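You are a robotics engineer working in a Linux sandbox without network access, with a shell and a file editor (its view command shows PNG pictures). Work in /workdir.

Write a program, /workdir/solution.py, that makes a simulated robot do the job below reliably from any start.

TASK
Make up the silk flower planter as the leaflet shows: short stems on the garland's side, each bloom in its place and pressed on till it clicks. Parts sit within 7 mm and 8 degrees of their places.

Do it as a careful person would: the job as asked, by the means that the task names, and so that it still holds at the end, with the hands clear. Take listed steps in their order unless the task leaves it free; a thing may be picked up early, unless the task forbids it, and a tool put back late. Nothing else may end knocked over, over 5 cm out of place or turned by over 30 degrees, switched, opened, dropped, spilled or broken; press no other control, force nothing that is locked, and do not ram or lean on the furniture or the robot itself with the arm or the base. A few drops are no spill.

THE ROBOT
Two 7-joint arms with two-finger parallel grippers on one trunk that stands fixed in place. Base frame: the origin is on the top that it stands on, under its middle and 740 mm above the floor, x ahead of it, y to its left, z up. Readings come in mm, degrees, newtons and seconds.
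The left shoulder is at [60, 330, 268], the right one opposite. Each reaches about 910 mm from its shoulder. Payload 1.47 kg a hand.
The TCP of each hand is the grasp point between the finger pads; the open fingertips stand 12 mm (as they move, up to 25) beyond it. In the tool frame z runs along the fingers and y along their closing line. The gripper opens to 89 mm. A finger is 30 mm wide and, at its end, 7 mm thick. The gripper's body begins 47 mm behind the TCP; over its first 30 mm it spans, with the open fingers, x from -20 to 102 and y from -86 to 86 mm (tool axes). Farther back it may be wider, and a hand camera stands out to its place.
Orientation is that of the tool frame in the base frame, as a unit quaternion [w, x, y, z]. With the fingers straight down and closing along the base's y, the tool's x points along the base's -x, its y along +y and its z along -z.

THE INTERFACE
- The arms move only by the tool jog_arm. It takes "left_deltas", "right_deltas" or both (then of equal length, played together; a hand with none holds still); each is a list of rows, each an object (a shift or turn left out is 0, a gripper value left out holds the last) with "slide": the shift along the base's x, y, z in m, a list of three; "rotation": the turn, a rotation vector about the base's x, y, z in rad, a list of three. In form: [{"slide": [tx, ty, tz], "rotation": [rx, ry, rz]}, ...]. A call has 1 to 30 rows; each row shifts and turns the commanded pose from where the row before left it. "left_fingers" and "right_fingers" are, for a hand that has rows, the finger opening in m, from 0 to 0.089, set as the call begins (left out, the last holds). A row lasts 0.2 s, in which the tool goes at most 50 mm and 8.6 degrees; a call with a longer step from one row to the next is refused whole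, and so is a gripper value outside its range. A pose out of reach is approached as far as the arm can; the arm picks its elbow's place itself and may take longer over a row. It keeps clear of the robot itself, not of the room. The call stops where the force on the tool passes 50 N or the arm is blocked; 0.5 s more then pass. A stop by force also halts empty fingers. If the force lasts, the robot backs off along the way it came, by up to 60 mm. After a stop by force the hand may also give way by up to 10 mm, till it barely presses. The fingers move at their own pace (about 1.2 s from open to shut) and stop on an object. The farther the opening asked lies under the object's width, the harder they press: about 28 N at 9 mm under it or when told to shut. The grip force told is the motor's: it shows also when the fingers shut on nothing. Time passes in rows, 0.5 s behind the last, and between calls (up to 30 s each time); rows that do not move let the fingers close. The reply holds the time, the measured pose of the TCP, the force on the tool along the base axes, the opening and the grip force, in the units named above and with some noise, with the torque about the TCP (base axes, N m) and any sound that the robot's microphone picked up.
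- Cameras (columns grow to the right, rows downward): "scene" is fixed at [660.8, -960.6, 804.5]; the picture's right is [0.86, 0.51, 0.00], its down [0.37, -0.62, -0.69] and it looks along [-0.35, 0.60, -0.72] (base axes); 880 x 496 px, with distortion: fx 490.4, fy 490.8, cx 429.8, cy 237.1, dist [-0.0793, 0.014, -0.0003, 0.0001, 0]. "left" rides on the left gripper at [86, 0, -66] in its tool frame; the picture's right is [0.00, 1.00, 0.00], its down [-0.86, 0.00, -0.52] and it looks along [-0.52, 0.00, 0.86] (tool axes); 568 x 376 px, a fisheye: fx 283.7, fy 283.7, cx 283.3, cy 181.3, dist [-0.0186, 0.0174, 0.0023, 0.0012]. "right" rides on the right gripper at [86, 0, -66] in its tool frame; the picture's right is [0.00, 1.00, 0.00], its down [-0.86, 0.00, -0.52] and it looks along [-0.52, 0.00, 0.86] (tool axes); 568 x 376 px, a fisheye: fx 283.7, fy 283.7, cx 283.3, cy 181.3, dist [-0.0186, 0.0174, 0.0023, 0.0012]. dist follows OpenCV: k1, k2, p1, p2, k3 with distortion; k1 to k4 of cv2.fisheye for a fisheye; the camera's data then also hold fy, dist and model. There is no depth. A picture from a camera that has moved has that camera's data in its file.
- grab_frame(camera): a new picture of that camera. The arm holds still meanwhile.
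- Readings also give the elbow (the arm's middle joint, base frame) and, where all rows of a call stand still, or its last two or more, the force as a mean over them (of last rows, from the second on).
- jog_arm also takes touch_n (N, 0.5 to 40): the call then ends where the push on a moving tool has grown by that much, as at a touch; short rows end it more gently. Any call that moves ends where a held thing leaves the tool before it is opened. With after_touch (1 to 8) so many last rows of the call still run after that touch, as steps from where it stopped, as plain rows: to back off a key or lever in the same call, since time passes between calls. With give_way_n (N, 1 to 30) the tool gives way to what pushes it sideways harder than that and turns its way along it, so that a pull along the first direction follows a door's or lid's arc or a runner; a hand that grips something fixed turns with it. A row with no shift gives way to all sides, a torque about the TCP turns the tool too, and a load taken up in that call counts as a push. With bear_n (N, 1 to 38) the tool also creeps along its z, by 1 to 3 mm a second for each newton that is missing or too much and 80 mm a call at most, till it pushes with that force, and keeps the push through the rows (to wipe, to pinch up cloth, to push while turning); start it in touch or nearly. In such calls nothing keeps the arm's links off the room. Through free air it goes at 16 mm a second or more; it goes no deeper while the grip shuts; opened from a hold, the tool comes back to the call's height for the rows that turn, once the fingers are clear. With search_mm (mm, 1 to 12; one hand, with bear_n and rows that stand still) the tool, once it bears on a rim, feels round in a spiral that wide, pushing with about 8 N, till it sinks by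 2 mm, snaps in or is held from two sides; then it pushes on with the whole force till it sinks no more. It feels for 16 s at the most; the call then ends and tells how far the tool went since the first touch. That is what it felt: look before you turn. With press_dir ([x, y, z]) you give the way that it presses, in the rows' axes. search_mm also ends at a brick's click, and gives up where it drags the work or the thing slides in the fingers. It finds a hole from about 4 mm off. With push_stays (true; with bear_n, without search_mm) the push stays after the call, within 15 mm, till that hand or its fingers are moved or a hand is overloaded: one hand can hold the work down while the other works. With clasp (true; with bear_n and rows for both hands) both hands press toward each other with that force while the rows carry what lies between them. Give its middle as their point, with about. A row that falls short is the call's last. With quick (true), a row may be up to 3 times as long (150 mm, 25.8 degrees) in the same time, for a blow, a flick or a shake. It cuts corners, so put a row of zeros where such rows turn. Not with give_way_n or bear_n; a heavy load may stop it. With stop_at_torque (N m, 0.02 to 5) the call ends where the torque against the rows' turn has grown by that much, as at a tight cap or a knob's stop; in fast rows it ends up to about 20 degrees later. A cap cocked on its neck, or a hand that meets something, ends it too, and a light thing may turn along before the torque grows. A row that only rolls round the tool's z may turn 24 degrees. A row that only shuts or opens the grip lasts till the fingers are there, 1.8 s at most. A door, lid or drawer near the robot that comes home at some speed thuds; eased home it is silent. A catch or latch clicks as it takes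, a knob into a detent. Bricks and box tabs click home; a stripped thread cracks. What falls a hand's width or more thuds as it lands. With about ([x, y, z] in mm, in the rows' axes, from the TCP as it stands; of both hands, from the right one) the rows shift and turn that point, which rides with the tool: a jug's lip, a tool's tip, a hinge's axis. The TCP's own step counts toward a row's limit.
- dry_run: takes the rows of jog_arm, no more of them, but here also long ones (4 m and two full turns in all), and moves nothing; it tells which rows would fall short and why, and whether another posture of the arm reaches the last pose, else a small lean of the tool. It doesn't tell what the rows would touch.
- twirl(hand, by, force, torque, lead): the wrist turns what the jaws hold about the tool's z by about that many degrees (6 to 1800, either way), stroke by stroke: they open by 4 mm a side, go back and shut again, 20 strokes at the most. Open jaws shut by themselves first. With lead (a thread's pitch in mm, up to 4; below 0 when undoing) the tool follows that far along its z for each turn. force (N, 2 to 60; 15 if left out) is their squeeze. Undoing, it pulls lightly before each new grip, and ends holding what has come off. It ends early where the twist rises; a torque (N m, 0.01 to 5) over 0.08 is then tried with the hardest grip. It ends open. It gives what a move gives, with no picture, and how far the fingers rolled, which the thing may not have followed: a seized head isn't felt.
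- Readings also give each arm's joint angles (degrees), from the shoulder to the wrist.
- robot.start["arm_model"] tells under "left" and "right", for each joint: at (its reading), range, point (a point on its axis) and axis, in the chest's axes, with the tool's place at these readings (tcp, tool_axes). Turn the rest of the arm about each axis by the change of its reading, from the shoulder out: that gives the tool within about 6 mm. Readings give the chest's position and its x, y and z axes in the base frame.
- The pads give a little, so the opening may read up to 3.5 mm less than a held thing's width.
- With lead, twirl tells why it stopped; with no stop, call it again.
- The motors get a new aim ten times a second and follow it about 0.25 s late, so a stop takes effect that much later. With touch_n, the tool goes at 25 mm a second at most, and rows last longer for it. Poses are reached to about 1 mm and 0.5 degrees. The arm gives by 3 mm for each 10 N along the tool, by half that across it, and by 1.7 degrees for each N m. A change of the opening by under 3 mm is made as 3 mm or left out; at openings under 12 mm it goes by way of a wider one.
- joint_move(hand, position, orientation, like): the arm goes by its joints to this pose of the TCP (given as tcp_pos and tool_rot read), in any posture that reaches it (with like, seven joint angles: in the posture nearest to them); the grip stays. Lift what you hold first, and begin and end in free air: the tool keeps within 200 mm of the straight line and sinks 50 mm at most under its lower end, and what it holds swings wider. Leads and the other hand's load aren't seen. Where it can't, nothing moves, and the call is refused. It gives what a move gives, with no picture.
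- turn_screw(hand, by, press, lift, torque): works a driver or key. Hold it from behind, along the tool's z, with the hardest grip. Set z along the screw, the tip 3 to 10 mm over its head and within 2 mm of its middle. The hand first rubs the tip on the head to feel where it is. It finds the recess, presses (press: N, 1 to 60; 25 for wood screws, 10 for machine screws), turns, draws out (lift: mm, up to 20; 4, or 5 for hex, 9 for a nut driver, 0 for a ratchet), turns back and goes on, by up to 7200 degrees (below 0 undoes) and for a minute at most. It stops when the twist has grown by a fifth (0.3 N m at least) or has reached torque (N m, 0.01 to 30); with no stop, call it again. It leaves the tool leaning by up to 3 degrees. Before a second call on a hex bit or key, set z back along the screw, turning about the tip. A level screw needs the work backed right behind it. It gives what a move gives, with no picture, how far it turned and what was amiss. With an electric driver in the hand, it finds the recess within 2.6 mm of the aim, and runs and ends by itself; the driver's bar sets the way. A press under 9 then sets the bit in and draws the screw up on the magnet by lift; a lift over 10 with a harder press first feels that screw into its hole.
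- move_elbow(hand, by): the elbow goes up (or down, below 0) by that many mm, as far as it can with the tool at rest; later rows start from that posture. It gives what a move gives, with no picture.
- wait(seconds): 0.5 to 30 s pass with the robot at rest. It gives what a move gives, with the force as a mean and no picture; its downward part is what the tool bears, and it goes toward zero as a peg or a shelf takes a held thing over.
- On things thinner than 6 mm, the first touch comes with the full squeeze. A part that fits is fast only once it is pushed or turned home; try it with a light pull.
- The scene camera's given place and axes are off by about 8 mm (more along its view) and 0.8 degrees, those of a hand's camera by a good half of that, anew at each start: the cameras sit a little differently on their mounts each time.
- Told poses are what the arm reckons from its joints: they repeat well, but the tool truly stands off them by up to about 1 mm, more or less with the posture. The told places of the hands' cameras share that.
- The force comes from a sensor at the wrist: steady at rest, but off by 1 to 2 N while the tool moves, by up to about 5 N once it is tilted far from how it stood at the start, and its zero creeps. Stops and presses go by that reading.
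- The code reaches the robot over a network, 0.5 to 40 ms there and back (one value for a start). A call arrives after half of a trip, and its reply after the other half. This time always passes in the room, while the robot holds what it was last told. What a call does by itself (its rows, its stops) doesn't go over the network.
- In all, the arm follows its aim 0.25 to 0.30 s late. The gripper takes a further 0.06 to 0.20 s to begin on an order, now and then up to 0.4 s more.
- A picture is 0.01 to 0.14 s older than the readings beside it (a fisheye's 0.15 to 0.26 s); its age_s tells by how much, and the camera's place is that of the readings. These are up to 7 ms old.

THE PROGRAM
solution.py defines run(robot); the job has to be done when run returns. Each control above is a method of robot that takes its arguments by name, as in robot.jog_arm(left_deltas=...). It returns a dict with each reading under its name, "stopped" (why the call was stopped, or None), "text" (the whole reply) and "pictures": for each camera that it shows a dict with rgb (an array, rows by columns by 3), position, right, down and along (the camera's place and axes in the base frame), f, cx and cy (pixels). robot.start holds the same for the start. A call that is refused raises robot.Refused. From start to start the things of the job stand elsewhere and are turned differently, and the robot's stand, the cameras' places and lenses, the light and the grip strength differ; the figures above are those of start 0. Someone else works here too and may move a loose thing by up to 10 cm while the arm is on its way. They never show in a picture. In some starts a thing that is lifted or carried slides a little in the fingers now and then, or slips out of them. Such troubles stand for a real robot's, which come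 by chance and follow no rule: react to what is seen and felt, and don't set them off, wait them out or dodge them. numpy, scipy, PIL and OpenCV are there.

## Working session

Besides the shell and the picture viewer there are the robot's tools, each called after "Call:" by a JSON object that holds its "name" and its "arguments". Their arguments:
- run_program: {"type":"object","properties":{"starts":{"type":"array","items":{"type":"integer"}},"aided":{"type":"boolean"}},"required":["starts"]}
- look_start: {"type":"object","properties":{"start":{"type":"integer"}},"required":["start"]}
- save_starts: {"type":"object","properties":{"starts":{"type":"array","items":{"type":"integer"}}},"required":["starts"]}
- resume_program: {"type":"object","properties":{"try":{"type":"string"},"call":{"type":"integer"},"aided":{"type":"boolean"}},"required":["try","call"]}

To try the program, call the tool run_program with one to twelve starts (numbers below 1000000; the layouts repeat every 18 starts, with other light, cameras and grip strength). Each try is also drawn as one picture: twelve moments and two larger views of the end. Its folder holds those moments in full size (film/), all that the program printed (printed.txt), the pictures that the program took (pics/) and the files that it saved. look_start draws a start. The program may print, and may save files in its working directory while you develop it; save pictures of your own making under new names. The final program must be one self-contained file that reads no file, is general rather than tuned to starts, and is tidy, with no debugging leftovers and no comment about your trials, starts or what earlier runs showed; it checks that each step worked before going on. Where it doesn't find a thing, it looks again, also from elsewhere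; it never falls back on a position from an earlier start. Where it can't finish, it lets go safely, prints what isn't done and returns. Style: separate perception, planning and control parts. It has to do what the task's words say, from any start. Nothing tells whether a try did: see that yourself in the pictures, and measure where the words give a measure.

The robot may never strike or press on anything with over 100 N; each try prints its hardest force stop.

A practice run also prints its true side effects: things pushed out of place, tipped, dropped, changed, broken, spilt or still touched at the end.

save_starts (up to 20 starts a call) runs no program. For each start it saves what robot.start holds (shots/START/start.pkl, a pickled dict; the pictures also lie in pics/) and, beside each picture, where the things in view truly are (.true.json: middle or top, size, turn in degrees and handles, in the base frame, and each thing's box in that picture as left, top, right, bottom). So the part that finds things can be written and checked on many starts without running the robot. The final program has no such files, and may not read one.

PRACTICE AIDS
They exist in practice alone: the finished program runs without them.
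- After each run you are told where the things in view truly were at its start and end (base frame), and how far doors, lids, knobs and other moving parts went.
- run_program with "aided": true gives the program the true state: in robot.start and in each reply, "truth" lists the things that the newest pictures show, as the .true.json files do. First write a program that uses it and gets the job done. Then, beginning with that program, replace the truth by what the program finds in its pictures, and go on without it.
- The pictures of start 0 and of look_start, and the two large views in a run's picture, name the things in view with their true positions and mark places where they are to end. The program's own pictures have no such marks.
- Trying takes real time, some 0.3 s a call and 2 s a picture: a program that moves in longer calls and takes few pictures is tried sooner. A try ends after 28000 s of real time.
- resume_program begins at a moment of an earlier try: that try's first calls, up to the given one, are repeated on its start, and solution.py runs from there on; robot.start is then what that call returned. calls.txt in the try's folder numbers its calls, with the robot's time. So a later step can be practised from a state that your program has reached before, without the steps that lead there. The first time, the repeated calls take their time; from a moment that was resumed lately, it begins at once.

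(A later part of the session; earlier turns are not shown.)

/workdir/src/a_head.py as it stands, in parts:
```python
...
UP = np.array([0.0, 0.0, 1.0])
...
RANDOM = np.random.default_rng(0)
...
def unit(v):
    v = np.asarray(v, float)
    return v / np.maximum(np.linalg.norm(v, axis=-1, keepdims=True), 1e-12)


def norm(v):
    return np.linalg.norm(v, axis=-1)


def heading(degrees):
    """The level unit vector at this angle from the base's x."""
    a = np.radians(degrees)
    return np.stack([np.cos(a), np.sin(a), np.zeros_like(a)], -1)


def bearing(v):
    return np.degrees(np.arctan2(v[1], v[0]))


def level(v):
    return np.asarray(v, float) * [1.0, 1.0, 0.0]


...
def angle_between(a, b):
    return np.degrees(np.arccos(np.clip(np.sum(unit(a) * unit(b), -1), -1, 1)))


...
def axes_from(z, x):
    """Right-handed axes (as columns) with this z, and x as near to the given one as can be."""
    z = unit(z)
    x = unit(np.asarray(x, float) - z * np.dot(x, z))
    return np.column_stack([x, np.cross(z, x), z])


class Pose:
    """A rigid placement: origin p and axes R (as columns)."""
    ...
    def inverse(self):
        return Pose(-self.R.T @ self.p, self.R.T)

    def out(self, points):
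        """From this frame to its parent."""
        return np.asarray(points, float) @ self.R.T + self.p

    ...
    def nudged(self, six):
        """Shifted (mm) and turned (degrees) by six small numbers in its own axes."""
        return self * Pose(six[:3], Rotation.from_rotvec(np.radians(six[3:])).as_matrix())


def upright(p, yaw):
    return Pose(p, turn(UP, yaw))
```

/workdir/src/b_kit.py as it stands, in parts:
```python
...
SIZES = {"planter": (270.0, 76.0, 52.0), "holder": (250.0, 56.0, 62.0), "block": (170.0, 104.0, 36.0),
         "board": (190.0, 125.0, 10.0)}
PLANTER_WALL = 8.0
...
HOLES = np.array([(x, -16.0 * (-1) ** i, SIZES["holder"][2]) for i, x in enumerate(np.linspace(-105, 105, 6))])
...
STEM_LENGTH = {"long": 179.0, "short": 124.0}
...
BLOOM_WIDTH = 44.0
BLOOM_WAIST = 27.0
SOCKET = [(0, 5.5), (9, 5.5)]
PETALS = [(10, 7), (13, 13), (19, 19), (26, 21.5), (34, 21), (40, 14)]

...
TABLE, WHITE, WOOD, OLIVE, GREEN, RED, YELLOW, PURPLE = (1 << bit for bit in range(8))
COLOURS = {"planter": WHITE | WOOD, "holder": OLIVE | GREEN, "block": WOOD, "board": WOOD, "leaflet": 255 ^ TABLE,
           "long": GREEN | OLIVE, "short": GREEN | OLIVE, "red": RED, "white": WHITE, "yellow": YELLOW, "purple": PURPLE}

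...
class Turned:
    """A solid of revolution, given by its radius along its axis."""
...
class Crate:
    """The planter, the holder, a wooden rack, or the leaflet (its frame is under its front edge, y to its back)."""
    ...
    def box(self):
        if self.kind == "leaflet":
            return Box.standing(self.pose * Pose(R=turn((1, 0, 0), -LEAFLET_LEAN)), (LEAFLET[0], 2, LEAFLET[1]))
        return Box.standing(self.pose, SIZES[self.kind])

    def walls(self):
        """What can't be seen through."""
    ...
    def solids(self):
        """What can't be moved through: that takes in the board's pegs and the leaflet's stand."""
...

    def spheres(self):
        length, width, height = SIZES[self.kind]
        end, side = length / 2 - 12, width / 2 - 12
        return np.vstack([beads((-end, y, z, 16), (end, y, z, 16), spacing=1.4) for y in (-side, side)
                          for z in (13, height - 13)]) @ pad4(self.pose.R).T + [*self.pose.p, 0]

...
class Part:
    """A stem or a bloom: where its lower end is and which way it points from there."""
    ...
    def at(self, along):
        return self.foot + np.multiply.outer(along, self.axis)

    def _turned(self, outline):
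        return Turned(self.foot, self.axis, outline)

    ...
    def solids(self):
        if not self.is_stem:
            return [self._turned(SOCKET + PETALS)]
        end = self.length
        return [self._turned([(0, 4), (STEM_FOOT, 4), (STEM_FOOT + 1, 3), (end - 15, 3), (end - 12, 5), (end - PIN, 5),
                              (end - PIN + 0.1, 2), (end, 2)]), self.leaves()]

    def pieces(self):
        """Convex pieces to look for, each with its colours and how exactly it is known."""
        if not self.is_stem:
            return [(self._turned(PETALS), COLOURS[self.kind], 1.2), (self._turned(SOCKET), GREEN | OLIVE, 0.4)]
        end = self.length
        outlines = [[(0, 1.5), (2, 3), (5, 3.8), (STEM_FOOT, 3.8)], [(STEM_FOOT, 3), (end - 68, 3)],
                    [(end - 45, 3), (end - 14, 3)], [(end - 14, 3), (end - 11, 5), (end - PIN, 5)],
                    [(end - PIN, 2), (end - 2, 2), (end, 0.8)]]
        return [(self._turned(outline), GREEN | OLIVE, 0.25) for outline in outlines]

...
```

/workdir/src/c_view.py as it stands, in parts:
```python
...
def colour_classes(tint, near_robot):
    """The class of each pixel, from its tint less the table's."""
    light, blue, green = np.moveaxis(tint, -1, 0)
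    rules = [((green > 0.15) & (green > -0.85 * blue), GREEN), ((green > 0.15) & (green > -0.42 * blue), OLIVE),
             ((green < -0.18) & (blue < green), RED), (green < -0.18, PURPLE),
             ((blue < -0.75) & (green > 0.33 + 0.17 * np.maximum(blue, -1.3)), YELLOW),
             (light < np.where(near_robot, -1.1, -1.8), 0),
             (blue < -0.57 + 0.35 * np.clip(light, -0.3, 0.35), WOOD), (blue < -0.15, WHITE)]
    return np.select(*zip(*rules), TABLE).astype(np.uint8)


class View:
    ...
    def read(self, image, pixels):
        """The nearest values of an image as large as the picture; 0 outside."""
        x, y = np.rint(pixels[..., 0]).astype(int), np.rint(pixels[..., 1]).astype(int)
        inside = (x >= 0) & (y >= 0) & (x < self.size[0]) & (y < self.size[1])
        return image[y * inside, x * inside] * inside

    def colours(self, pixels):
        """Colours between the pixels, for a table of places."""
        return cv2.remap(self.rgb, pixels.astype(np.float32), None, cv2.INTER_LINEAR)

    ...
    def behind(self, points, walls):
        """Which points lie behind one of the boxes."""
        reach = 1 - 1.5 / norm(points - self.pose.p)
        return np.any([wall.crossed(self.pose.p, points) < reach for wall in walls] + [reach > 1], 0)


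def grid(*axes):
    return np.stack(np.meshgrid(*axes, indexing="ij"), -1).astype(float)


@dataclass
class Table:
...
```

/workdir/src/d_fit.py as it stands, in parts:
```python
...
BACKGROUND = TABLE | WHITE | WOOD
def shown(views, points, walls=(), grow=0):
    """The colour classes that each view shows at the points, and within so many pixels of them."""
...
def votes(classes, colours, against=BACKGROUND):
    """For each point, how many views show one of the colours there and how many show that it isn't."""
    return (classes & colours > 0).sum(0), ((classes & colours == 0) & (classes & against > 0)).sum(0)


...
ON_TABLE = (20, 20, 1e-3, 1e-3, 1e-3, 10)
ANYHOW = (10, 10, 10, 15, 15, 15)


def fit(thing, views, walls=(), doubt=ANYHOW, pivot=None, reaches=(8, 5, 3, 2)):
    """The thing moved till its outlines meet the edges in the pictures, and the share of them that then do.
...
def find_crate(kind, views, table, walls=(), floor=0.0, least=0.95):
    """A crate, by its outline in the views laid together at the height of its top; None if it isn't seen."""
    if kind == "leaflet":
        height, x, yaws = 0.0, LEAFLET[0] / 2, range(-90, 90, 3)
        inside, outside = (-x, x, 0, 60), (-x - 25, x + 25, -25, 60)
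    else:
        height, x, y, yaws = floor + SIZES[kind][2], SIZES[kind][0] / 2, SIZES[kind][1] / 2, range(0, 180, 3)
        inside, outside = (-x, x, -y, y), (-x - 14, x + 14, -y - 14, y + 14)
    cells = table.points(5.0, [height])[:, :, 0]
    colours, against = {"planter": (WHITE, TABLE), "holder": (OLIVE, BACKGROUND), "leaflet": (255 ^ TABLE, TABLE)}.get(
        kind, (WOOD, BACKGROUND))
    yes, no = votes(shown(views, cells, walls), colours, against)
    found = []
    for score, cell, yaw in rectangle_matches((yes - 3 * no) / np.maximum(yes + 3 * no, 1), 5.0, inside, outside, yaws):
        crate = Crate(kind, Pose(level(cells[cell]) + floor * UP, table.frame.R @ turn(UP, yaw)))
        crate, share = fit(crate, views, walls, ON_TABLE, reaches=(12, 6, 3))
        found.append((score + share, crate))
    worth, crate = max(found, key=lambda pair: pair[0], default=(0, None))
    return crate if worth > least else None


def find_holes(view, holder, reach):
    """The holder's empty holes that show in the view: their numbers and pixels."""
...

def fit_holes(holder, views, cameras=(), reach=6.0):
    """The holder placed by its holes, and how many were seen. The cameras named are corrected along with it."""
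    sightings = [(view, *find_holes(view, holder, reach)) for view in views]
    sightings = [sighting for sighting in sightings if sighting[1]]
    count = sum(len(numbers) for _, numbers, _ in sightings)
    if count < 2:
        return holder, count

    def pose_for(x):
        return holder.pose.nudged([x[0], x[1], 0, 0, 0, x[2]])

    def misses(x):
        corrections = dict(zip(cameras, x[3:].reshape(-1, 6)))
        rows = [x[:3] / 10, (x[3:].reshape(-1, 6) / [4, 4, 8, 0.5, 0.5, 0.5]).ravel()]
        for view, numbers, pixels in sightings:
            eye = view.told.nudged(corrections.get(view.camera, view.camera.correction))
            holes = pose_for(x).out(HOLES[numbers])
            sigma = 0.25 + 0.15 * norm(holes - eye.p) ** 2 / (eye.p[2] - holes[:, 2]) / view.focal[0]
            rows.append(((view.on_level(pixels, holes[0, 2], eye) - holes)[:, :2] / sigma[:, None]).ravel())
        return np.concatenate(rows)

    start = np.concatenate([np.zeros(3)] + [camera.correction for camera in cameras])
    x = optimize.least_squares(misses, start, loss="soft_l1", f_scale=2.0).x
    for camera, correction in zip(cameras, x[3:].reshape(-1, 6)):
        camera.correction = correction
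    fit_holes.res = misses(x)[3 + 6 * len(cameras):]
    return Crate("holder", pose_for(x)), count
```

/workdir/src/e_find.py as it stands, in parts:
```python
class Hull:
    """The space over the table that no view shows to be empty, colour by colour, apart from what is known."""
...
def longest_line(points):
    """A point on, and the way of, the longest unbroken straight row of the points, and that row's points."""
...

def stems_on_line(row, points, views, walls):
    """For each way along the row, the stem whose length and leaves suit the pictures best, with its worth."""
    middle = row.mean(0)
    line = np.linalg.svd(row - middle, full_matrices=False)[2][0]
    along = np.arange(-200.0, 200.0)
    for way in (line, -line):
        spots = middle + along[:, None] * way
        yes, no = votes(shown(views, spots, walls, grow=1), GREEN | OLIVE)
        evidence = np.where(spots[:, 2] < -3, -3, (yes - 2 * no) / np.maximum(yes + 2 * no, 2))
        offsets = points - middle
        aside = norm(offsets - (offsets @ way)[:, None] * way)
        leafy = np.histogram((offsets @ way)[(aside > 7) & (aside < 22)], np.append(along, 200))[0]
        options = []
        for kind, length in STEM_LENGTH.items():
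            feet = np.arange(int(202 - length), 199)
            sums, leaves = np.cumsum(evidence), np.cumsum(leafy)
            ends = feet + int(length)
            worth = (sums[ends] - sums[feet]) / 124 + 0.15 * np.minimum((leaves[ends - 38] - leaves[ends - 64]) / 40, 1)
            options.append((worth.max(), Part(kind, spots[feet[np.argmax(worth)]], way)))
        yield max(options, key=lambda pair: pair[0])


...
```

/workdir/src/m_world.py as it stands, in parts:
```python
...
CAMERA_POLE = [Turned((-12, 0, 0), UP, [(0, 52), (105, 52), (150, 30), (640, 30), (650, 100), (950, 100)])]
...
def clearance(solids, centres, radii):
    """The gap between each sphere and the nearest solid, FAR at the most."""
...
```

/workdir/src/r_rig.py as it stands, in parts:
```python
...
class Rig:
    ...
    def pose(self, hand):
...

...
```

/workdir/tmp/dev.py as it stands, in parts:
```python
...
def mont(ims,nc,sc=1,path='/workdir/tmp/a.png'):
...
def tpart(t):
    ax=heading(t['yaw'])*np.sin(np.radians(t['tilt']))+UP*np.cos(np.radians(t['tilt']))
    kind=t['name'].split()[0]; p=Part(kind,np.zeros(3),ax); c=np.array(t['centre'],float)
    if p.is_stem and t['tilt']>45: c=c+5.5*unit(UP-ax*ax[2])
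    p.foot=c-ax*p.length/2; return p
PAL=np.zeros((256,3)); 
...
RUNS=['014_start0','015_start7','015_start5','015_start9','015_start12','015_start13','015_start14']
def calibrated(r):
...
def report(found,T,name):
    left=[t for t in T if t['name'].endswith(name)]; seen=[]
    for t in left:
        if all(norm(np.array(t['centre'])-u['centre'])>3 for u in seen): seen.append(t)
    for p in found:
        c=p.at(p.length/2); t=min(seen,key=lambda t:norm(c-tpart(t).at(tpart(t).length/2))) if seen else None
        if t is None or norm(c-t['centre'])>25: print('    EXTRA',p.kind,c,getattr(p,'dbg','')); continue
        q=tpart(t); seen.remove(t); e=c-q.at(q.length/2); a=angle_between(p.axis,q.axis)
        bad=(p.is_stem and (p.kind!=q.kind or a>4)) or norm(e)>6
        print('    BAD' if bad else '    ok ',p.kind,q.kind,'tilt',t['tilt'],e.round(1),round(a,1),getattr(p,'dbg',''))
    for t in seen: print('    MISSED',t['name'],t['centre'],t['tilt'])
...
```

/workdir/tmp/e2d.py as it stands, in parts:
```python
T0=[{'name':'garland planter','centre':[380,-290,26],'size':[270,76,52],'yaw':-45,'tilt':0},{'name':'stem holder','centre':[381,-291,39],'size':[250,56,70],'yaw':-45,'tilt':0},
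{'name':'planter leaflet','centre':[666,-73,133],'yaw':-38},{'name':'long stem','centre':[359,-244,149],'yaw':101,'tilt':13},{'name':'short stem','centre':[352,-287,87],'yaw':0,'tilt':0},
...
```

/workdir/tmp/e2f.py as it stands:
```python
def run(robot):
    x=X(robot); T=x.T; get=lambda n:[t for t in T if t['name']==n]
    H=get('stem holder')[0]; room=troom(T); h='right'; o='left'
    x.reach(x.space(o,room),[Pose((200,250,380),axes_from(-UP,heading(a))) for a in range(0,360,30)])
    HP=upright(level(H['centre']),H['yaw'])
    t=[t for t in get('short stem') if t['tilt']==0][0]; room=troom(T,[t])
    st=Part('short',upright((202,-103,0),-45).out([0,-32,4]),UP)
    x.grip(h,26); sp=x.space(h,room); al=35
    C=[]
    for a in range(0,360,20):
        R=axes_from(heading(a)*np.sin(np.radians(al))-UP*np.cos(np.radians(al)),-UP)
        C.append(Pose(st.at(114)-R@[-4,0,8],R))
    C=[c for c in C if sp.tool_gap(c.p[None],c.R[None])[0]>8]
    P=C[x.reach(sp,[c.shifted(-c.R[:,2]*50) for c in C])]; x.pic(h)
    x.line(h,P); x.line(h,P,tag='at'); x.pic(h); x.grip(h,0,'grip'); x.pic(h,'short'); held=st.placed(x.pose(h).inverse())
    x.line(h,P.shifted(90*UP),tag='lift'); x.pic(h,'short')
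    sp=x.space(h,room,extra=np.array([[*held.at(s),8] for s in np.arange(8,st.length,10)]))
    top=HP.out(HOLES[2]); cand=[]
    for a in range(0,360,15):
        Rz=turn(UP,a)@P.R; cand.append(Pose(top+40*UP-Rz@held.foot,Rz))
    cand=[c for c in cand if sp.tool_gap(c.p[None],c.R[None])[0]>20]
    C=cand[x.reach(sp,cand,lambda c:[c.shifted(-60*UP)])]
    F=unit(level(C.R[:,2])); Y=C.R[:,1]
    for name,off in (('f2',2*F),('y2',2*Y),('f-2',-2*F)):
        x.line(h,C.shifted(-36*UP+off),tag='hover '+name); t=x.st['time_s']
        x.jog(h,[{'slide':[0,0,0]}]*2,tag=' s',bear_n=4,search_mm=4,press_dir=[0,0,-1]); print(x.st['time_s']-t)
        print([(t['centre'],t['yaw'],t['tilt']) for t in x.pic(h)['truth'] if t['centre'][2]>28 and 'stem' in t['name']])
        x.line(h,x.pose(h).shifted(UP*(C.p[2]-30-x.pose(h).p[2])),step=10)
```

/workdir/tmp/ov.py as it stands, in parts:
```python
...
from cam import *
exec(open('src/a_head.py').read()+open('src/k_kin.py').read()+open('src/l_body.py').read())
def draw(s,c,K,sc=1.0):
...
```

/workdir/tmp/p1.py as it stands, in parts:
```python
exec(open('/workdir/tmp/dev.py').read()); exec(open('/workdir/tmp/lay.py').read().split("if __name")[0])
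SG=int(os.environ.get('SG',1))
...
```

View /workdir/tmp/a.png

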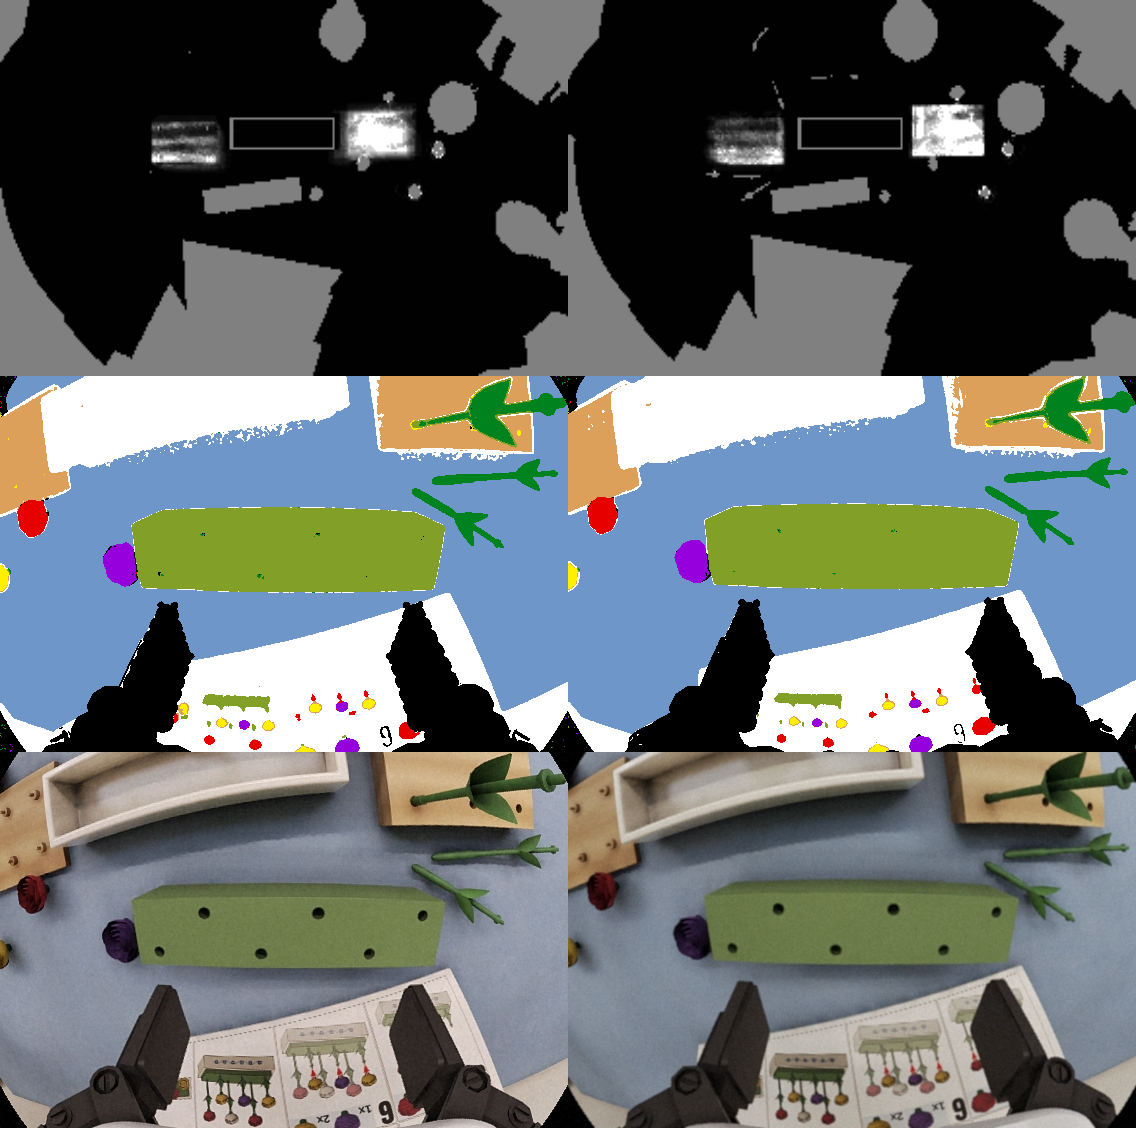

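```bash
cd /workdir && cp -r src src_bak1 && python3 - <<'EOF'
p='src/b_kit.py'; s=open(p).read()
s=s.replace('''COLOURS = {"planter": WHITE | WOOD, "holder": OLIVE | GREEN, "block": WOOD, "board": WOOD, "leaflet": 255 ^ TABLE,
           "long": GREEN | OLIVE, "short": GREEN | OLIVE, "red": RED, "white": WHITE, "yellow": YELLOW, "purple": PURPLE}''',
'''PALE = WHITE | WOOD
COLOURS = {"planter": PALE, "holder": OLIVE | GREEN, "block": PALE, "board": PALE, "leaflet": 255 ^ TABLE,
           "long": GREEN, "short": GREEN, "red": RED, "white": WHITE, "yellow": YELLOW, "purple": PURPLE}''')
s=s.replace("return [(self._turned(outline), GREEN | OLIVE, 0.25) for outline in outlines]","return [(self._turned(outline), GREEN, 0.25) for outline in outlines]")
s=s.replace('''    def spheres(self):
        length, width, height''','''    def probes(self):
        """Points that show its colour from all sides."""
        return self.box.pose.out(0.85 * self.box.half * grid((-1, -0.5, 0, 0.5, 1), (-1, 0, 1), (0, 1)).reshape(-1, 3))

    def spheres(self):
        length, width, height''')
s=s.replace('''    def spheres(self):
        if self.is_stem:''','''    def probes(self):
        """Points that show its colour from all sides."""
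        if self.is_stem:
            return self.at(np.linspace(8, self.length - 12, 14))
        return self.middle + 7 * grid(*[(-1, 1)] * 3).reshape(-1, 3)

    def spheres(self):
        if self.is_stem:''')
s=s.replace("PETALS = [(10, 7), (13, 13), (19, 19), (26, 21.5), (34, 21), (40, 14)]","PETALS = [(9.5, 7), (12, 13), (18, 19), (25, 21.5), (33, 21), (39, 14)]")
open(p,'w').write(s)

p='src/c_view.py'; s=open(p).read()
g='''def grid(*axes):
    return np.stack(np.meshgrid(*axes, indexing="ij"), -1).astype(float)


'''
s=s.replace(g,''); open(p,'w').write(s)
p='src/a_head.py'; s=open(p).read()
s=s.replace("def heading(degrees):",g+"def heading(degrees):"); open(p,'w').write(s)

p='src/d_fit.py'; s=open(p).read()
s=s.replace('''    colours, against = {"planter": (WHITE, TABLE), "holder": (OLIVE, BACKGROUND), "leaflet": (255 ^ TABLE, TABLE)}.get(
        kind, (WOOD, BACKGROUND))
    yes, no = votes(shown(views, cells, walls), colours, against)
''','''    yes, no = votes(shown(views, cells, walls), {"planter": WHITE, "holder": OLIVE}.get(kind, COLOURS[kind]),
                    TABLE if kind == "planter" else BACKGROUND)
''')
a=s.index('def fit_holes')
s=s[:a]+'''def fit_holes(holder, views, cameras=(), reach=6.0, doubt=ON_TABLE):
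    """The holder placed by its holes, and how many were seen. The cameras named are corrected along with it."""
    sightings = [(view, *find_holes(view, holder, reach)) for view in views]
    sightings = [sighting for sighting in sightings if sighting[1]]
    count = sum(len(numbers) for _, numbers, _ in sightings)
    if count < 2:
        return holder, count
    top = Pose(SIZES["holder"][2] * UP)
    scale = np.concatenate([doubt] + [CAMERA_DOUBT] * len(cameras))

    def pose_for(six):
        return (holder.pose * top).nudged(six) * top.inverse()

    def misses(x):
        corrections = dict(zip(cameras, (x * scale)[6:].reshape(-1, 6)))
        rows = [x]
        for view, numbers, pixels in sightings:
            eye = view.told.nudged(corrections.get(view.camera, view.camera.correction))
            holes = pose_for((x * scale)[:6]).out(HOLES[numbers])
            sigma = 0.15 + 0.25 * view.focal[0] / norm(holes - eye.p)
            rows.append(((view.pixels(holes, eye) - pixels) / sigma[:, None]).ravel())
        return np.concatenate(rows)

    start = np.concatenate([np.zeros(6)] + [camera.correction for camera in cameras]) / scale
    found = optimize.least_squares(misses, start, loss="soft_l1", f_scale=2.0).x * scale
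    for camera, correction in zip(cameras, found[6:].reshape(-1, 6)):
        camera.correction = correction
    return Crate("holder", pose_for(found[:6])), count


def fit_rim(planter, views):
    """The planter placed by the bright top of its walls."""
    x, y, z = np.array(SIZES["planter"]) * [0.5, 0.5, 1] - [PLANTER_WALL / 2, PLANTER_WALL / 2, 0]
    marks = [(side * np.array([a, b, 0]) + z * UP, side * np.array(out)) for side in (-1, 1) for a, b, out in
             [(a, y, (0, 1, 0)) for a in np.linspace(8 - x, x - 8, 40)] + [(x, b, (1, 0, 0)) for b in np.linspace(8 - y, y - 8, 16)]]
    points, normals = np.array(marks, float).transpose(1, 0, 2)
    step, half = 0.25, int(PLANTER_WALL / 2 / 0.25)
    offsets = np.arange(-16, 16.1, step)
    response = np.zeros((len(points), len(offsets)))
    for view in views:
        pixels = view.pixels(planter.pose.out(points[:, None] + offsets[:, None] * normals[:, None]))
        slope = ndimage.gaussian_filter1d(np.log(view.colours(pixels)[..., 0] + 6), 3, order=1)
        slope *= ndimage.minimum_filter1d(view.read(view.classes, pixels), 13) > 0
        response += np.roll(np.maximum(slope, 0), half, 1) + np.roll(np.maximum(-slope, 0), -half, 1)
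    effect = np.column_stack([normals[:, :2], np.radians(np.cross(points, normals)[:, 2])])
    best = np.zeros(3)
    for spread in (1.0, 0.15):
        moves = best + spread * grid(*[np.linspace(-reach, reach, 17) for reach in (5, 5, 2)]).reshape(-1, 3)
        cells = np.rint((moves @ effect.T - offsets[0]) / step).astype(int)
        best = moves[np.argmax(response[np.arange(len(points)), cells].sum(1) - 1e-3 * norm(moves) ** 2)]
    return Crate("planter", planter.pose * upright((*best[:2], 0), best[2]))


def garland_shares(planter, views, walls):
    """For the planter's -y and +y wall, the share of it that is painted blue; nan where no view shows it well."""
    shares = []
    for side in (-1, 1):
        points = planter.pose.out(grid(np.arange(-90, 90), [side * (SIZES["planter"][1] / 2 + 0.3)], np.arange(12, 46)).reshape(-1, 3))
        seen = []
        for view in views:
            pixels = view.pixels(points)
            clear = (view.read(view.classes, pixels) & (TABLE | PALE | PURPLE) > 0) & ~view.behind(points, walls)
            sight = view.pose.p - points.mean(0)
            if clear.mean() > 0.5 and norm(sight) < 420 and angle_between(sight, side * planter.pose.R[:, 1]) < 62:
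                blue = view.read(view.tint[..., 1], pixels)[clear]
                seen.append((blue > np.median(blue) + 0.2).mean())
        shares.append(np.mean(seen) if seen else np.nan)
    return shares


def presence(thing, views, walls):
    """From -1 where the views show that a thing is not there to 1 where they show its colour; 0 where they don't tell."""
    against = TABLE if isinstance(thing, Crate) else BACKGROUND
    yes, no = votes(shown(views, thing.probes(), walls, grow=2), COLOURS[thing.kind], against)
    return (yes.sum() - no.sum()) / (yes.sum() + no.sum() + 6)


'''
s=s.replace('''ANYHOW = (10, 10, 10, 15, 15, 15)
''','''ANYHOW = (10, 10, 10, 15, 15, 15)
CAMERA_DOUBT = (4, 4, 8, 0.5, 0.5, 0.5)
''')
open(p,'w').write(s)

p='src/e_find.py'; s=open(p).read()
a=s.index('def stems_on_line')
s=s[:a]+'''def stems_on_line(middle, line, views, walls):
    """The stems along a line whose length and leaves suit the pictures best, each with its worth."""
    options = []
    for way in (line, -line):
        spots = middle + np.arange(-230.0, 230.0)[:, None] * way
        yes, no = votes(shown(views, spots, walls, grow=1), GREEN)
        green = np.cumsum(np.where(spots[:, 2] < -3, -3, (yes - 2 * no) / np.maximum(yes + 2 * no, 2)))
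        ring = 9 * heading(np.arange(0, 360, 30.0)) @ axes_from(way, (0.36, 0.48, 0.8)).T
        yes, no = votes(shown(views, spots[:, None] + ring, walls), GREEN)
        leafy = np.cumsum(np.minimum((yes > no).mean(1), 0.4))
        for kind, length in STEM_LENGTH.items():
            feet = np.arange(int(232 - length), 229)
            ends = feet + int(length)
            floating = np.minimum(spots[feet, 2], spots[ends, 2]) > 42
            worth = (green[ends] - green[feet]) / 124 + (leafy[ends - 42] - leafy[ends - 60]) / 40 - 0.2 * floating
            peaks = np.flatnonzero(worth == ndimage.maximum_filter1d(worth, 13))
            options += [(worth[k], Part(kind, spots[feet[k]], way)) for k in peaks]
    options.sort(key=lambda option: -option[0])
    return [option for option in options[:5] if option[0] > options[0][0] - 0.3]


def best_stem(middle, line, views, walls):
    """The stem that fits best along a line, the share of its outline that is seen, and its worth."""
    options = [(*fit(stem, views, walls, reaches=(6, 4, 2)), worth) for worth, stem in stems_on_line(middle, line, views, walls)]
    return max(options, key=lambda option: 1.5 * option[1] + option[2])


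def find_stems(hull):
    points, stems = hull.points(GREEN), []
    for _ in range(9):
        row = longest_line(points) if len(points) > 20 else None
        if row is None:
            break
        line = np.linalg.svd(row - row.mean(0), full_matrices=False)[2][0]
        stem, share, worth = best_stem(row.mean(0), line, hull.views, hull.walls)
        stem.dbg = np.round([share, worth], 2)
        points = points[cdist(points, row).min(1) > 2]
        taken = clearance([solid for seen in stems for solid in seen.solids()], stem.probes(), 0.0)
        if share > 0.35 and share + worth > 1.0 and (taken < 3).mean() < 0.45:
            stems.append(stem)
            points = points[clearance(stem.solids(), points, 0.0) > 4]
    return stems


SHIFT_ONLY = (10, 10, 15, 1e-3, 1e-3, 1e-3)


def find_blooms(hull, kind):
    """The blooms of one colour."""
    points, blooms = hull.points(COLOURS[kind]), []
    for _ in range(4):
        if len(points) < 250:
            break
        tries = points[RANDOM.integers(len(points), size=200)]
        middle = tries[np.argmax((cdist(tries, points) < 20).sum(1))]
        for _ in range(4):
            middle = points[norm(points - middle) < 26].mean(0)
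        bloom, share = fit(Part(kind, middle - BLOOM_WAIST * UP, UP), hull.views, hull.walls, SHIFT_ONLY)
        bloom.dbg = (round(share, 2), (norm(points - middle) < 26).sum())
        filled = (norm(points - bloom.middle) < 24).sum() > 350
        if share > 0.4 and filled and all(norm(bloom.middle - seen.middle) > 30 for seen in blooms):
            blooms.append(bloom)
        points = points[norm(points - middle) > 30]
    return blooms


def socket_evidence(middle, axes, views, walls):
    """For each axis that a bloom with this middle may have, how well the views show its socket there."""
    sockets = middle - axes * (BLOOM_WAIST - 4.5)
    probes = sockets[:, None] + 2.5 * grid(*[(-1, 1)] * 3).reshape(-1, 3)
    evidence = np.zeros(len(axes))
    for view, classes in zip(views, shown(views, probes, walls)):
        sight = unit(probes - view.pose.p)
        beyond = np.maximum(((probes - middle) * sight).sum(-1, keepdims=True), 0)
        bare = norm(probes - beyond * sight - middle) > BLOOM_WIDTH / 2 - 3
        evidence += (np.where(classes & (GREEN | OLIVE) > 0, 1.0, -0.7 * (classes > 0)) * bare).mean(1)
    return evidence
'''+"\n\n"
open(p,'w').write(s)
p='tmp/dev.py'; s=open(p).read()
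s=s.replace('''    if p.is_stem and t['tilt']>45: c=c+5.5*unit(UP-ax*ax[2])
''','''    if p.is_stem and t['tilt']>45: c=c+3*UP
''').replace("q=tpart(t); seen.remove(t); e=c-q.at(q.length/2); a=angle_between(p.axis,q.axis)","q=tpart(t); seen.remove(t); e=c-q.at(q.length/2); a=angle_between(p.axis,q.axis)\n        if p.is_stem and t['tilt'] in ((86,69,91,93) if q.kind=='long' else (83,)): a=abs(p.lean-t['tilt'])")
s=s.replace("norm(e)>6","norm(e)>7.5")
open(p,'w').write(s)
EOF
cat > tmp/t6.py <<'EOF'
exec(open('/workdir/tmp/dev.py').read())
for r in sys.argv[1:] or RUNS:
    rig,V,T,table,h=calibrated(r); C=[v for v in V if v.tag in('survey','calib')]; t=time.time()
    crates=[h]
    for k in ('leaflet','planter','block','board'):
        c=find_crate(k,C,table,[x.box for x in crates])
        if c is None: print('  no',k)
        else: crates.append(c)
    t1=time.time(); H=Hull(C,table,crates,CAMERA_POLE+[Turned(level(a.shoulder),UP,[(0,75),(300,75)]) for a in rig.arms.values()]); t2=time.time()
    stems=find_stems(H); t3=time.time(); blooms=[b for k in ('red','white','yellow','purple') for b in find_blooms(H,k)]
    print(r,[(c.kind,c.pose.p[:2].round().tolist()) for c in crates],np.diff([t,t1,t2,t3,time.time()]))
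    P=crates[2]; tp=[t for t in T if t['name']=='garland planter'][0]; th=[t for t in T if t['name']=='stem holder'][0]; err=lambda c,t:np.round([*(c.pose.p-t['centre'])[:2],(bearing(c.pose.R[:,0])-t['yaw']+90)%180-90],1)
    print('  planter',err(P,tp),'rim',err(fit_rim(P,C),tp),err(fit_rim(P,[v for v in V if v.tag=='garland']),tp),'holder',err(h,th),'garland',garland_shares(P,[v for v in V if v.tag=='garland'],[x.box for x in crates if x is not P]),round(bearing(P.pose.R[:,0])-tp['yaw']))
    print('  presence',np.round([presence(x,C,[w for c in crates if c is not x for w in c.walls()]) for x in crates+stems+blooms],2))
    report(stems,T,'stem'); report(blooms,T,'bloom')
EOF
export OMP_NUM_THREADS=1; (python3 tmp/t6.py 014_start0 015_start7 015_start5 > tmp/o1.txt 2>&1 &); python3 tmp/t6.py 015_start9 015_start12 015_start13 015_start14 > tmp/o2.txt 2>&1; cat tmp/o1.txt tmp/o2.txt | cut -c1-190 | grep -v "ok  \(red\|white\|yellow\|purple\) silk tilt 0"
```

```text
014_start0 [('holder', [440.0, -216.0]), ('leaflet', [483.0, -77.0]), ('planter', [323.0, -424.0]), ('block', [201.0, -102.0]), ('board', [569.0, -469.0])] [1.92 0.54 3.63 3.18]
  planter [-0.4  0.8  0. ] rim [-0.4  1.4 -0.2] [-0.6  0.1 -0.3] holder [-0.7  0.8 -0.3] garland [np.float64(0.0), nan] 180
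  presence [0.99 0.94 0.99 0.98 0.98 0.96 0.97 0.97 0.98 0.96 0.9  0.91 0.92 0.93 0.91 0.92]
    ok  long long tilt 83 [-0.8  1.5  0.3] 0.6 [0.85 1.61]
    ok  long long tilt 83 [-0.2  1.4  1. ] 0.9 [0.89 1.62]
    ok  long long tilt 83 [-0.1  1.2  1. ] 0.8 [0.87 1.6 ]
    ok  short short tilt 78 [0.8 1.8 1.3] 0.6 [0.87 1.15]
    ok  short short tilt 78 [-0.4  2.   1.5] 0.8 [0.8  1.12]
    MISSED short stem [182.0, -128.0, 66.0] 0
015_start7 [('holder', [381.0, 44.0]), ('leaflet', [575.0, 118.0]), ('planter', [340.0, 268.0]), ('block', [534.0, 434.0]), ('board', [166.0, 66.0])] [1.92 0.67 3.73 3.2 ]
  planter [ 1.  -0.8 -0.1] rim [ 0.7 -1.  -0.2] [ 0.7 -0.5 -0.1] holder [-0.4 -0.9 -0.5] garland [nan, np.float64(0.0)] 0
  presence [0.99 0.94 0.99 0.97 0.98 0.97 0.97 0.92 0.93 0.92 0.9  0.93 0.95 0.94 0.92 0.94 0.94]
    ok  long long tilt 83 [ 0.2 -1.6  0.7] 0.4 [0.82 1.43]
    ok  long long tilt 83 [-0.1 -1.2  0.7] 0.5 [0.84 1.6 ]
    ok  long long tilt 83 [ 1.4 -0.9 -0.5] 0.7 [0.76 1.56]
    ok  short short tilt 78 [0.3 1.3 0.2] 0.9 [0.74 1.17]
    ok  short short tilt 78 [-0.4 -1.1  1.1] 0.9 [0.84 1.1 ]
    ok  short short tilt 78 [ 1.3 -0.6  1. ] 1.2 [0.76 0.93]
015_start5 [('holder', [497.0, 220.0]), ('leaflet', [561.0, 112.0]), ('planter', [340.0, 268.0]), ('block', [534.0, 434.0]), ('board', [158.0, 96.0])] [1.94 0.65 4.22 4.33]
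  planter [ 1.4 -1.2  0. ] rim [ 1.2 -1.3 -0.1] [ 0.2 -0.7 -0.1] holder [ 0.7 -0.7 -0.4] garland [nan, np.float64(0.0)] 0
  presence [0.99 0.95 0.99 0.98 0.98 0.96 0.96 0.96 0.96 0.88 0.95 0.93 0.92 0.91 0.92 0.95]
    ok  long long tilt 83 [ 0.3 -0.7  1. ] 0.4 [0.86 1.62]
    ok  long long tilt 83 [ 1.3 -0.6  0.4] 0.7 [0.83 1.51]
    ok  short short tilt 78 [-0.2 -1.2  1. ] 0.7 [0.82 1.17]
    ok  short short tilt 78 [0.3 1.2 0.9] 0.7 [0.77 1.15]
    ok  short short tilt 78 [-1.   0.1  0.2] 1.2 [0.71 1.03]
    MISSED long stem [510.0, 365.0, 94.0] 0
    ok  red silk tilt 51 [-0.9  1.2 -7.2] 51.0 (np.float64(0.68), np.int64(1371))
015_start9 [('holder', [477.0, -245.0]), ('leaflet', [553.0, -97.0]), ('planter', [279.0, -349.0]), ('block', [180.0, -86.0]), ('board', [583.0, -503.0])] [1.86 0.55 4.33 3.21]
  planter [ 0.8 -0.9  0.2] rim [ 0.9 -0.5  0.2] [ 1.3 -0.7  0.1] holder [ 1.9 -1.4 -0.2] garland [np.float64(0.16111111111111112), nan] 0
  presence [0.99 0.93 0.98 0.98 0.98 0.96 0.97 0.95 0.94 0.93 0.84 0.91 0.92 0.92 0.94]
    ok  long long tilt 86 [ 3.1  2.8 -2.2] 0.0 [0.7  1.58]
    ok  long long tilt 91 [ 4.8  1.7 -1.1] 0.4 [0.71 1.58]
    ok  long long tilt 83 [ 1.2  0.2 -0.4] 0.5 [0.89 1.59]
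    ok  short short tilt 78 [ 1.6 -0.2  1.3] 0.8 [0.72 1.05]
    MISSED short stem [115.0, -69.0, 66.0] 0
    MISSED short stem [205.0, -154.0, 66.0] 0
015_start12 [('holder', [424.0, 188.0]), ('leaflet', [618.0, 185.0]), ('planter', [342.0, 251.0]), ('block', [533.0, 434.0]), ('board', [165.0, 67.0])] [1.75 0.52 3.56 4.04]
  planter [-0.8 -0.6 -0.6] rim [-1.2 -0.1 -0.5] [-0.7  0.2 -0.6] holder [-0.6 -0.1 -0.3] garland [np.float64(0.0), np.float64(0.13823529411764707)] 179
  presence [0.99 0.92 0.99 0.98 0.98 0.95 0.96 0.92 0.92 0.92 0.78 0.95 0.95 0.94 0.93 0.94 0.95]
    ok  long long tilt 93 [-3.7 -3.6 -1.5] 0.7 [0.77 1.59]
    ok  long long tilt 86 [-4.5  1.6 -1.4] 0.1 [0.76 1.58]
    ok  short short tilt 78 [-0.9 -1.   0.9] 0.8 [0.74 1.12]
    ok  short short tilt 78 [-0.6 -0.8  1.6] 0.6 [0.74 1.02]
    ok  short short tilt 78 [-0.9 -0.3  1.2] 1.0 [0.8  1.03]
    EXTRA short [599.77 455.43 120.56] [0.52 0.55]
    MISSED long stem [597.0, 453.0, 94.0] 0
015_start13 [('holder', [434.0, -226.0]), ('leaflet', [632.0, -194.0]), ('planter', [369.0, -297.0]), ('block', [202.0, -103.0]), ('board', [570.0, -471.0])] [1.82 0.64 3.35 3.98]
  planter [ 0.7 -0.   0. ] rim [ 0.1 -0.4 -0.1] [ 0.6 -0.4  0. ] holder [ 0.5 -0.4  0.1] garland [nan, np.float64(0.16552287581699346)] 180
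  presence [0.99 0.93 0.99 0.98 0.98 0.97 0.97 0.73 0.96 0.93 0.92 0.91 0.93 0.92 0.94 0.88 0.94]
    ok  long long tilt 86 [-1.3 -3.7 -1.8] 0.1 [0.83 1.61]
    ok  long long tilt 86 [ 4.6  1.4 -1.3] 0.1 [0.83 1.58]
    ok  long long tilt 69 [ 0.1  1.  -7.4] 1.7 [0.56 1.03]
    ok  short short tilt 83 [-2.6  1.7 -1.2] 0.7 [0.76 1.16]
    ok  short short tilt 78 [-0.4  0.9  1.7] 0.6 [0.79 1.05]
    ok  short short tilt 78 [ 1.  -0.3  1.1] 0.7 [0.72 1.02]
015_start14 [('holder', [383.0, -105.0]), ('leaflet', [476.0, -31.0]), ('planter', [389.0, -307.0]), ('block', [201.0, -103.0]), ('board', [568.0, -471.0])] [1.93 0.66 2.94 3.41]
  planter [-0.1 -0.4  0.3] rim [-1.  -0.7  0.2] [-0.6 -1.5  0.5] holder [-1.3 -1.1  0.5] garland [np.float64(0.0), np.float64(0.1661764705882353)] -180
  presence [0.99 0.96 0.99 0.99 0.97 0.96 0.97 0.94 0.97 0.97 0.97 0.92 0.91 0.84 0.84 0.93 0.88]
    ok  long long tilt 83 [-0.9 -0.6  0.9] 0.7 [0.88 1.62]
    ok  long long tilt 83 [ 0.3 -0.3  0.9] 1.0 [0.88 1.59]
    ok  long long tilt 86 [-4.  -0.4 -1.8] 0.2 [0.8  1.43]
    BAD short short tilt 83 [-2.5  7.6 -1.1] 0.8 [0.65 1.17]
    ok  short short tilt 83 [ 2.5 -1.9 -0.9] 0.6 [0.79 1.15]
    ok  short short tilt 83 [-2.2 -3.2 -0.3] 0.1 [0.74 1.08]
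```

```bash
cd /workdir && python3 - <<'EOF'
p='src/c_view.py'; s=open(p).read()
s=s.replace('''    return np.select(*zip(*rules), TABLE).astype(np.uint8)
''','''    classes = np.select(*zip(*rules), TABLE).astype(np.uint8)
    broad = cv2.morphologyEx((classes == OLIVE).astype(np.uint8), cv2.MORPH_OPEN, np.ones((7, 7)))
    classes[(classes == OLIVE) & (cv2.dilate(broad, np.ones((3, 3))) == 0)] = GREEN
    return classes
''').replace('''"""The class of each pixel, from its tint less the table's."""''','''"""The class of each pixel, from its tint less the table's. Thin olive lines are stems before a pale ground."""''')
open(p,'w').write(s)
EOF
export OMP_NUM_THREADS=1; (python3 tmp/t6.py 014_start0 015_start7 015_start5 > tmp/o1.txt 2>&1 &); python3 tmp/t6.py 015_start9 015_start12 015_start13 015_start14 > tmp/o2.txt 2>&1; cat tmp/o1.txt tmp/o2.txt | cut -c1-190 | grep  "start\|stem\|tilt 0.*[0-9]\]$\|BAD\|EXTRA\|tilt 69\|no "
cat > tmp/t10.py <<'EOF'
exec(open('/workdir/tmp/dev.py').read())
rig,V,T,table,h=calibrated('015_start13'); C=[v for v in V if v.tag in('survey','calib')]
b=find_crate('board',C,table,[find_crate('block',C,table,[find_crate('planter',C,table).box]).box]); ims=[]
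for v in [v for v in V if v.tag=='close silk bloom']:
    g=b.pose.out(grid(np.arange(-100,100,.25),np.arange(-70,70,.25),[10])[:,:,0]); im=v.colours(v.pixels(g)).transpose(1,0,2).copy()
    for x in range(-80,81,20): cv2.line(im,(400+4*x,0),(400+4*x,560),(0,0,255),1)
    for y in range(-60,61,20): cv2.line(im,(0,280+4*y),(800,280+4*y),(0,0,255),1)
    ims.append(im)
mont(ims,2)
EOF
python3 tmp/t10.py
```

```text
014_start0 [('holder', [440.0, -216.0]), ('leaflet', [483.0, -77.0]), ('planter', [323.0, -424.0]), ('block', [201.0, -102.0]), ('board', [569.0, -469.0])] [1.86 0.59 3.32 3.1 ]
    ok  short short tilt 0 [-3.3  3.4 -0.8] 0.2 [0.61 0.92]
015_start7 [('holder', [381.0, 44.0]), ('leaflet', [575.0, 118.0]), ('planter', [340.0, 268.0]), ('block', [534.0, 434.0]), ('board', [166.0, 66.0])] [1.84 0.56 3.35 3.09]
015_start5 [('holder', [497.0, 220.0]), ('leaflet', [561.0, 112.0]), ('planter', [340.0, 268.0]), ('block', [534.0, 434.0]), ('board', [158.0, 96.0])] [1.88 0.63 4.17 4.11]
    ok  long long tilt 0 [ 3.2  2.2 -1.1] 0.1 [0.63 1.04]
015_start9 [('holder', [477.0, -245.0]), ('leaflet', [553.0, -97.0]), ('planter', [279.0, -349.0]), ('block', [180.0, -86.0]), ('board', [583.0, -503.0])] [1.73 0.51 4.16 3.21]
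    ok  short short tilt 0 [-1.8  1.8 -0.8] 0.1 [0.5  0.79]
    ok  short short tilt 0 [-2.   2.5 -1.7] 0.2 [0.38 0.76]
015_start12 [('holder', [424.0, 188.0]), ('leaflet', [618.0, 185.0]), ('planter', [342.0, 251.0]), ('block', [533.0, 434.0]), ('board', [165.0, 67.0])] [1.81 0.55 4.15 4.12]
    ok  long long tilt 0 [ 2.6  2.5 -1. ] 0.2 [0.56 0.96]
015_start13 [('holder', [434.0, -226.0]), ('leaflet', [632.0, -194.0]), ('planter', [369.0, -297.0]), ('block', [202.0, -103.0]), ('board', [570.0, -471.0])] [1.96 0.64 4.84 3.78]
    BAD long long tilt 69 [ 2.1  1.4 -7.3] 0.7 [0.73 1.54]
    MISSED short stem [84.0, -201.0, 12.0] 78
015_start14 [('holder', [383.0, -105.0]), ('leaflet', [476.0, -31.0]), ('planter', [389.0, -307.0]), ('block', [201.0, -103.0]), ('board', [568.0, -471.0])] [2.01 0.63 3.04 3.19]
```

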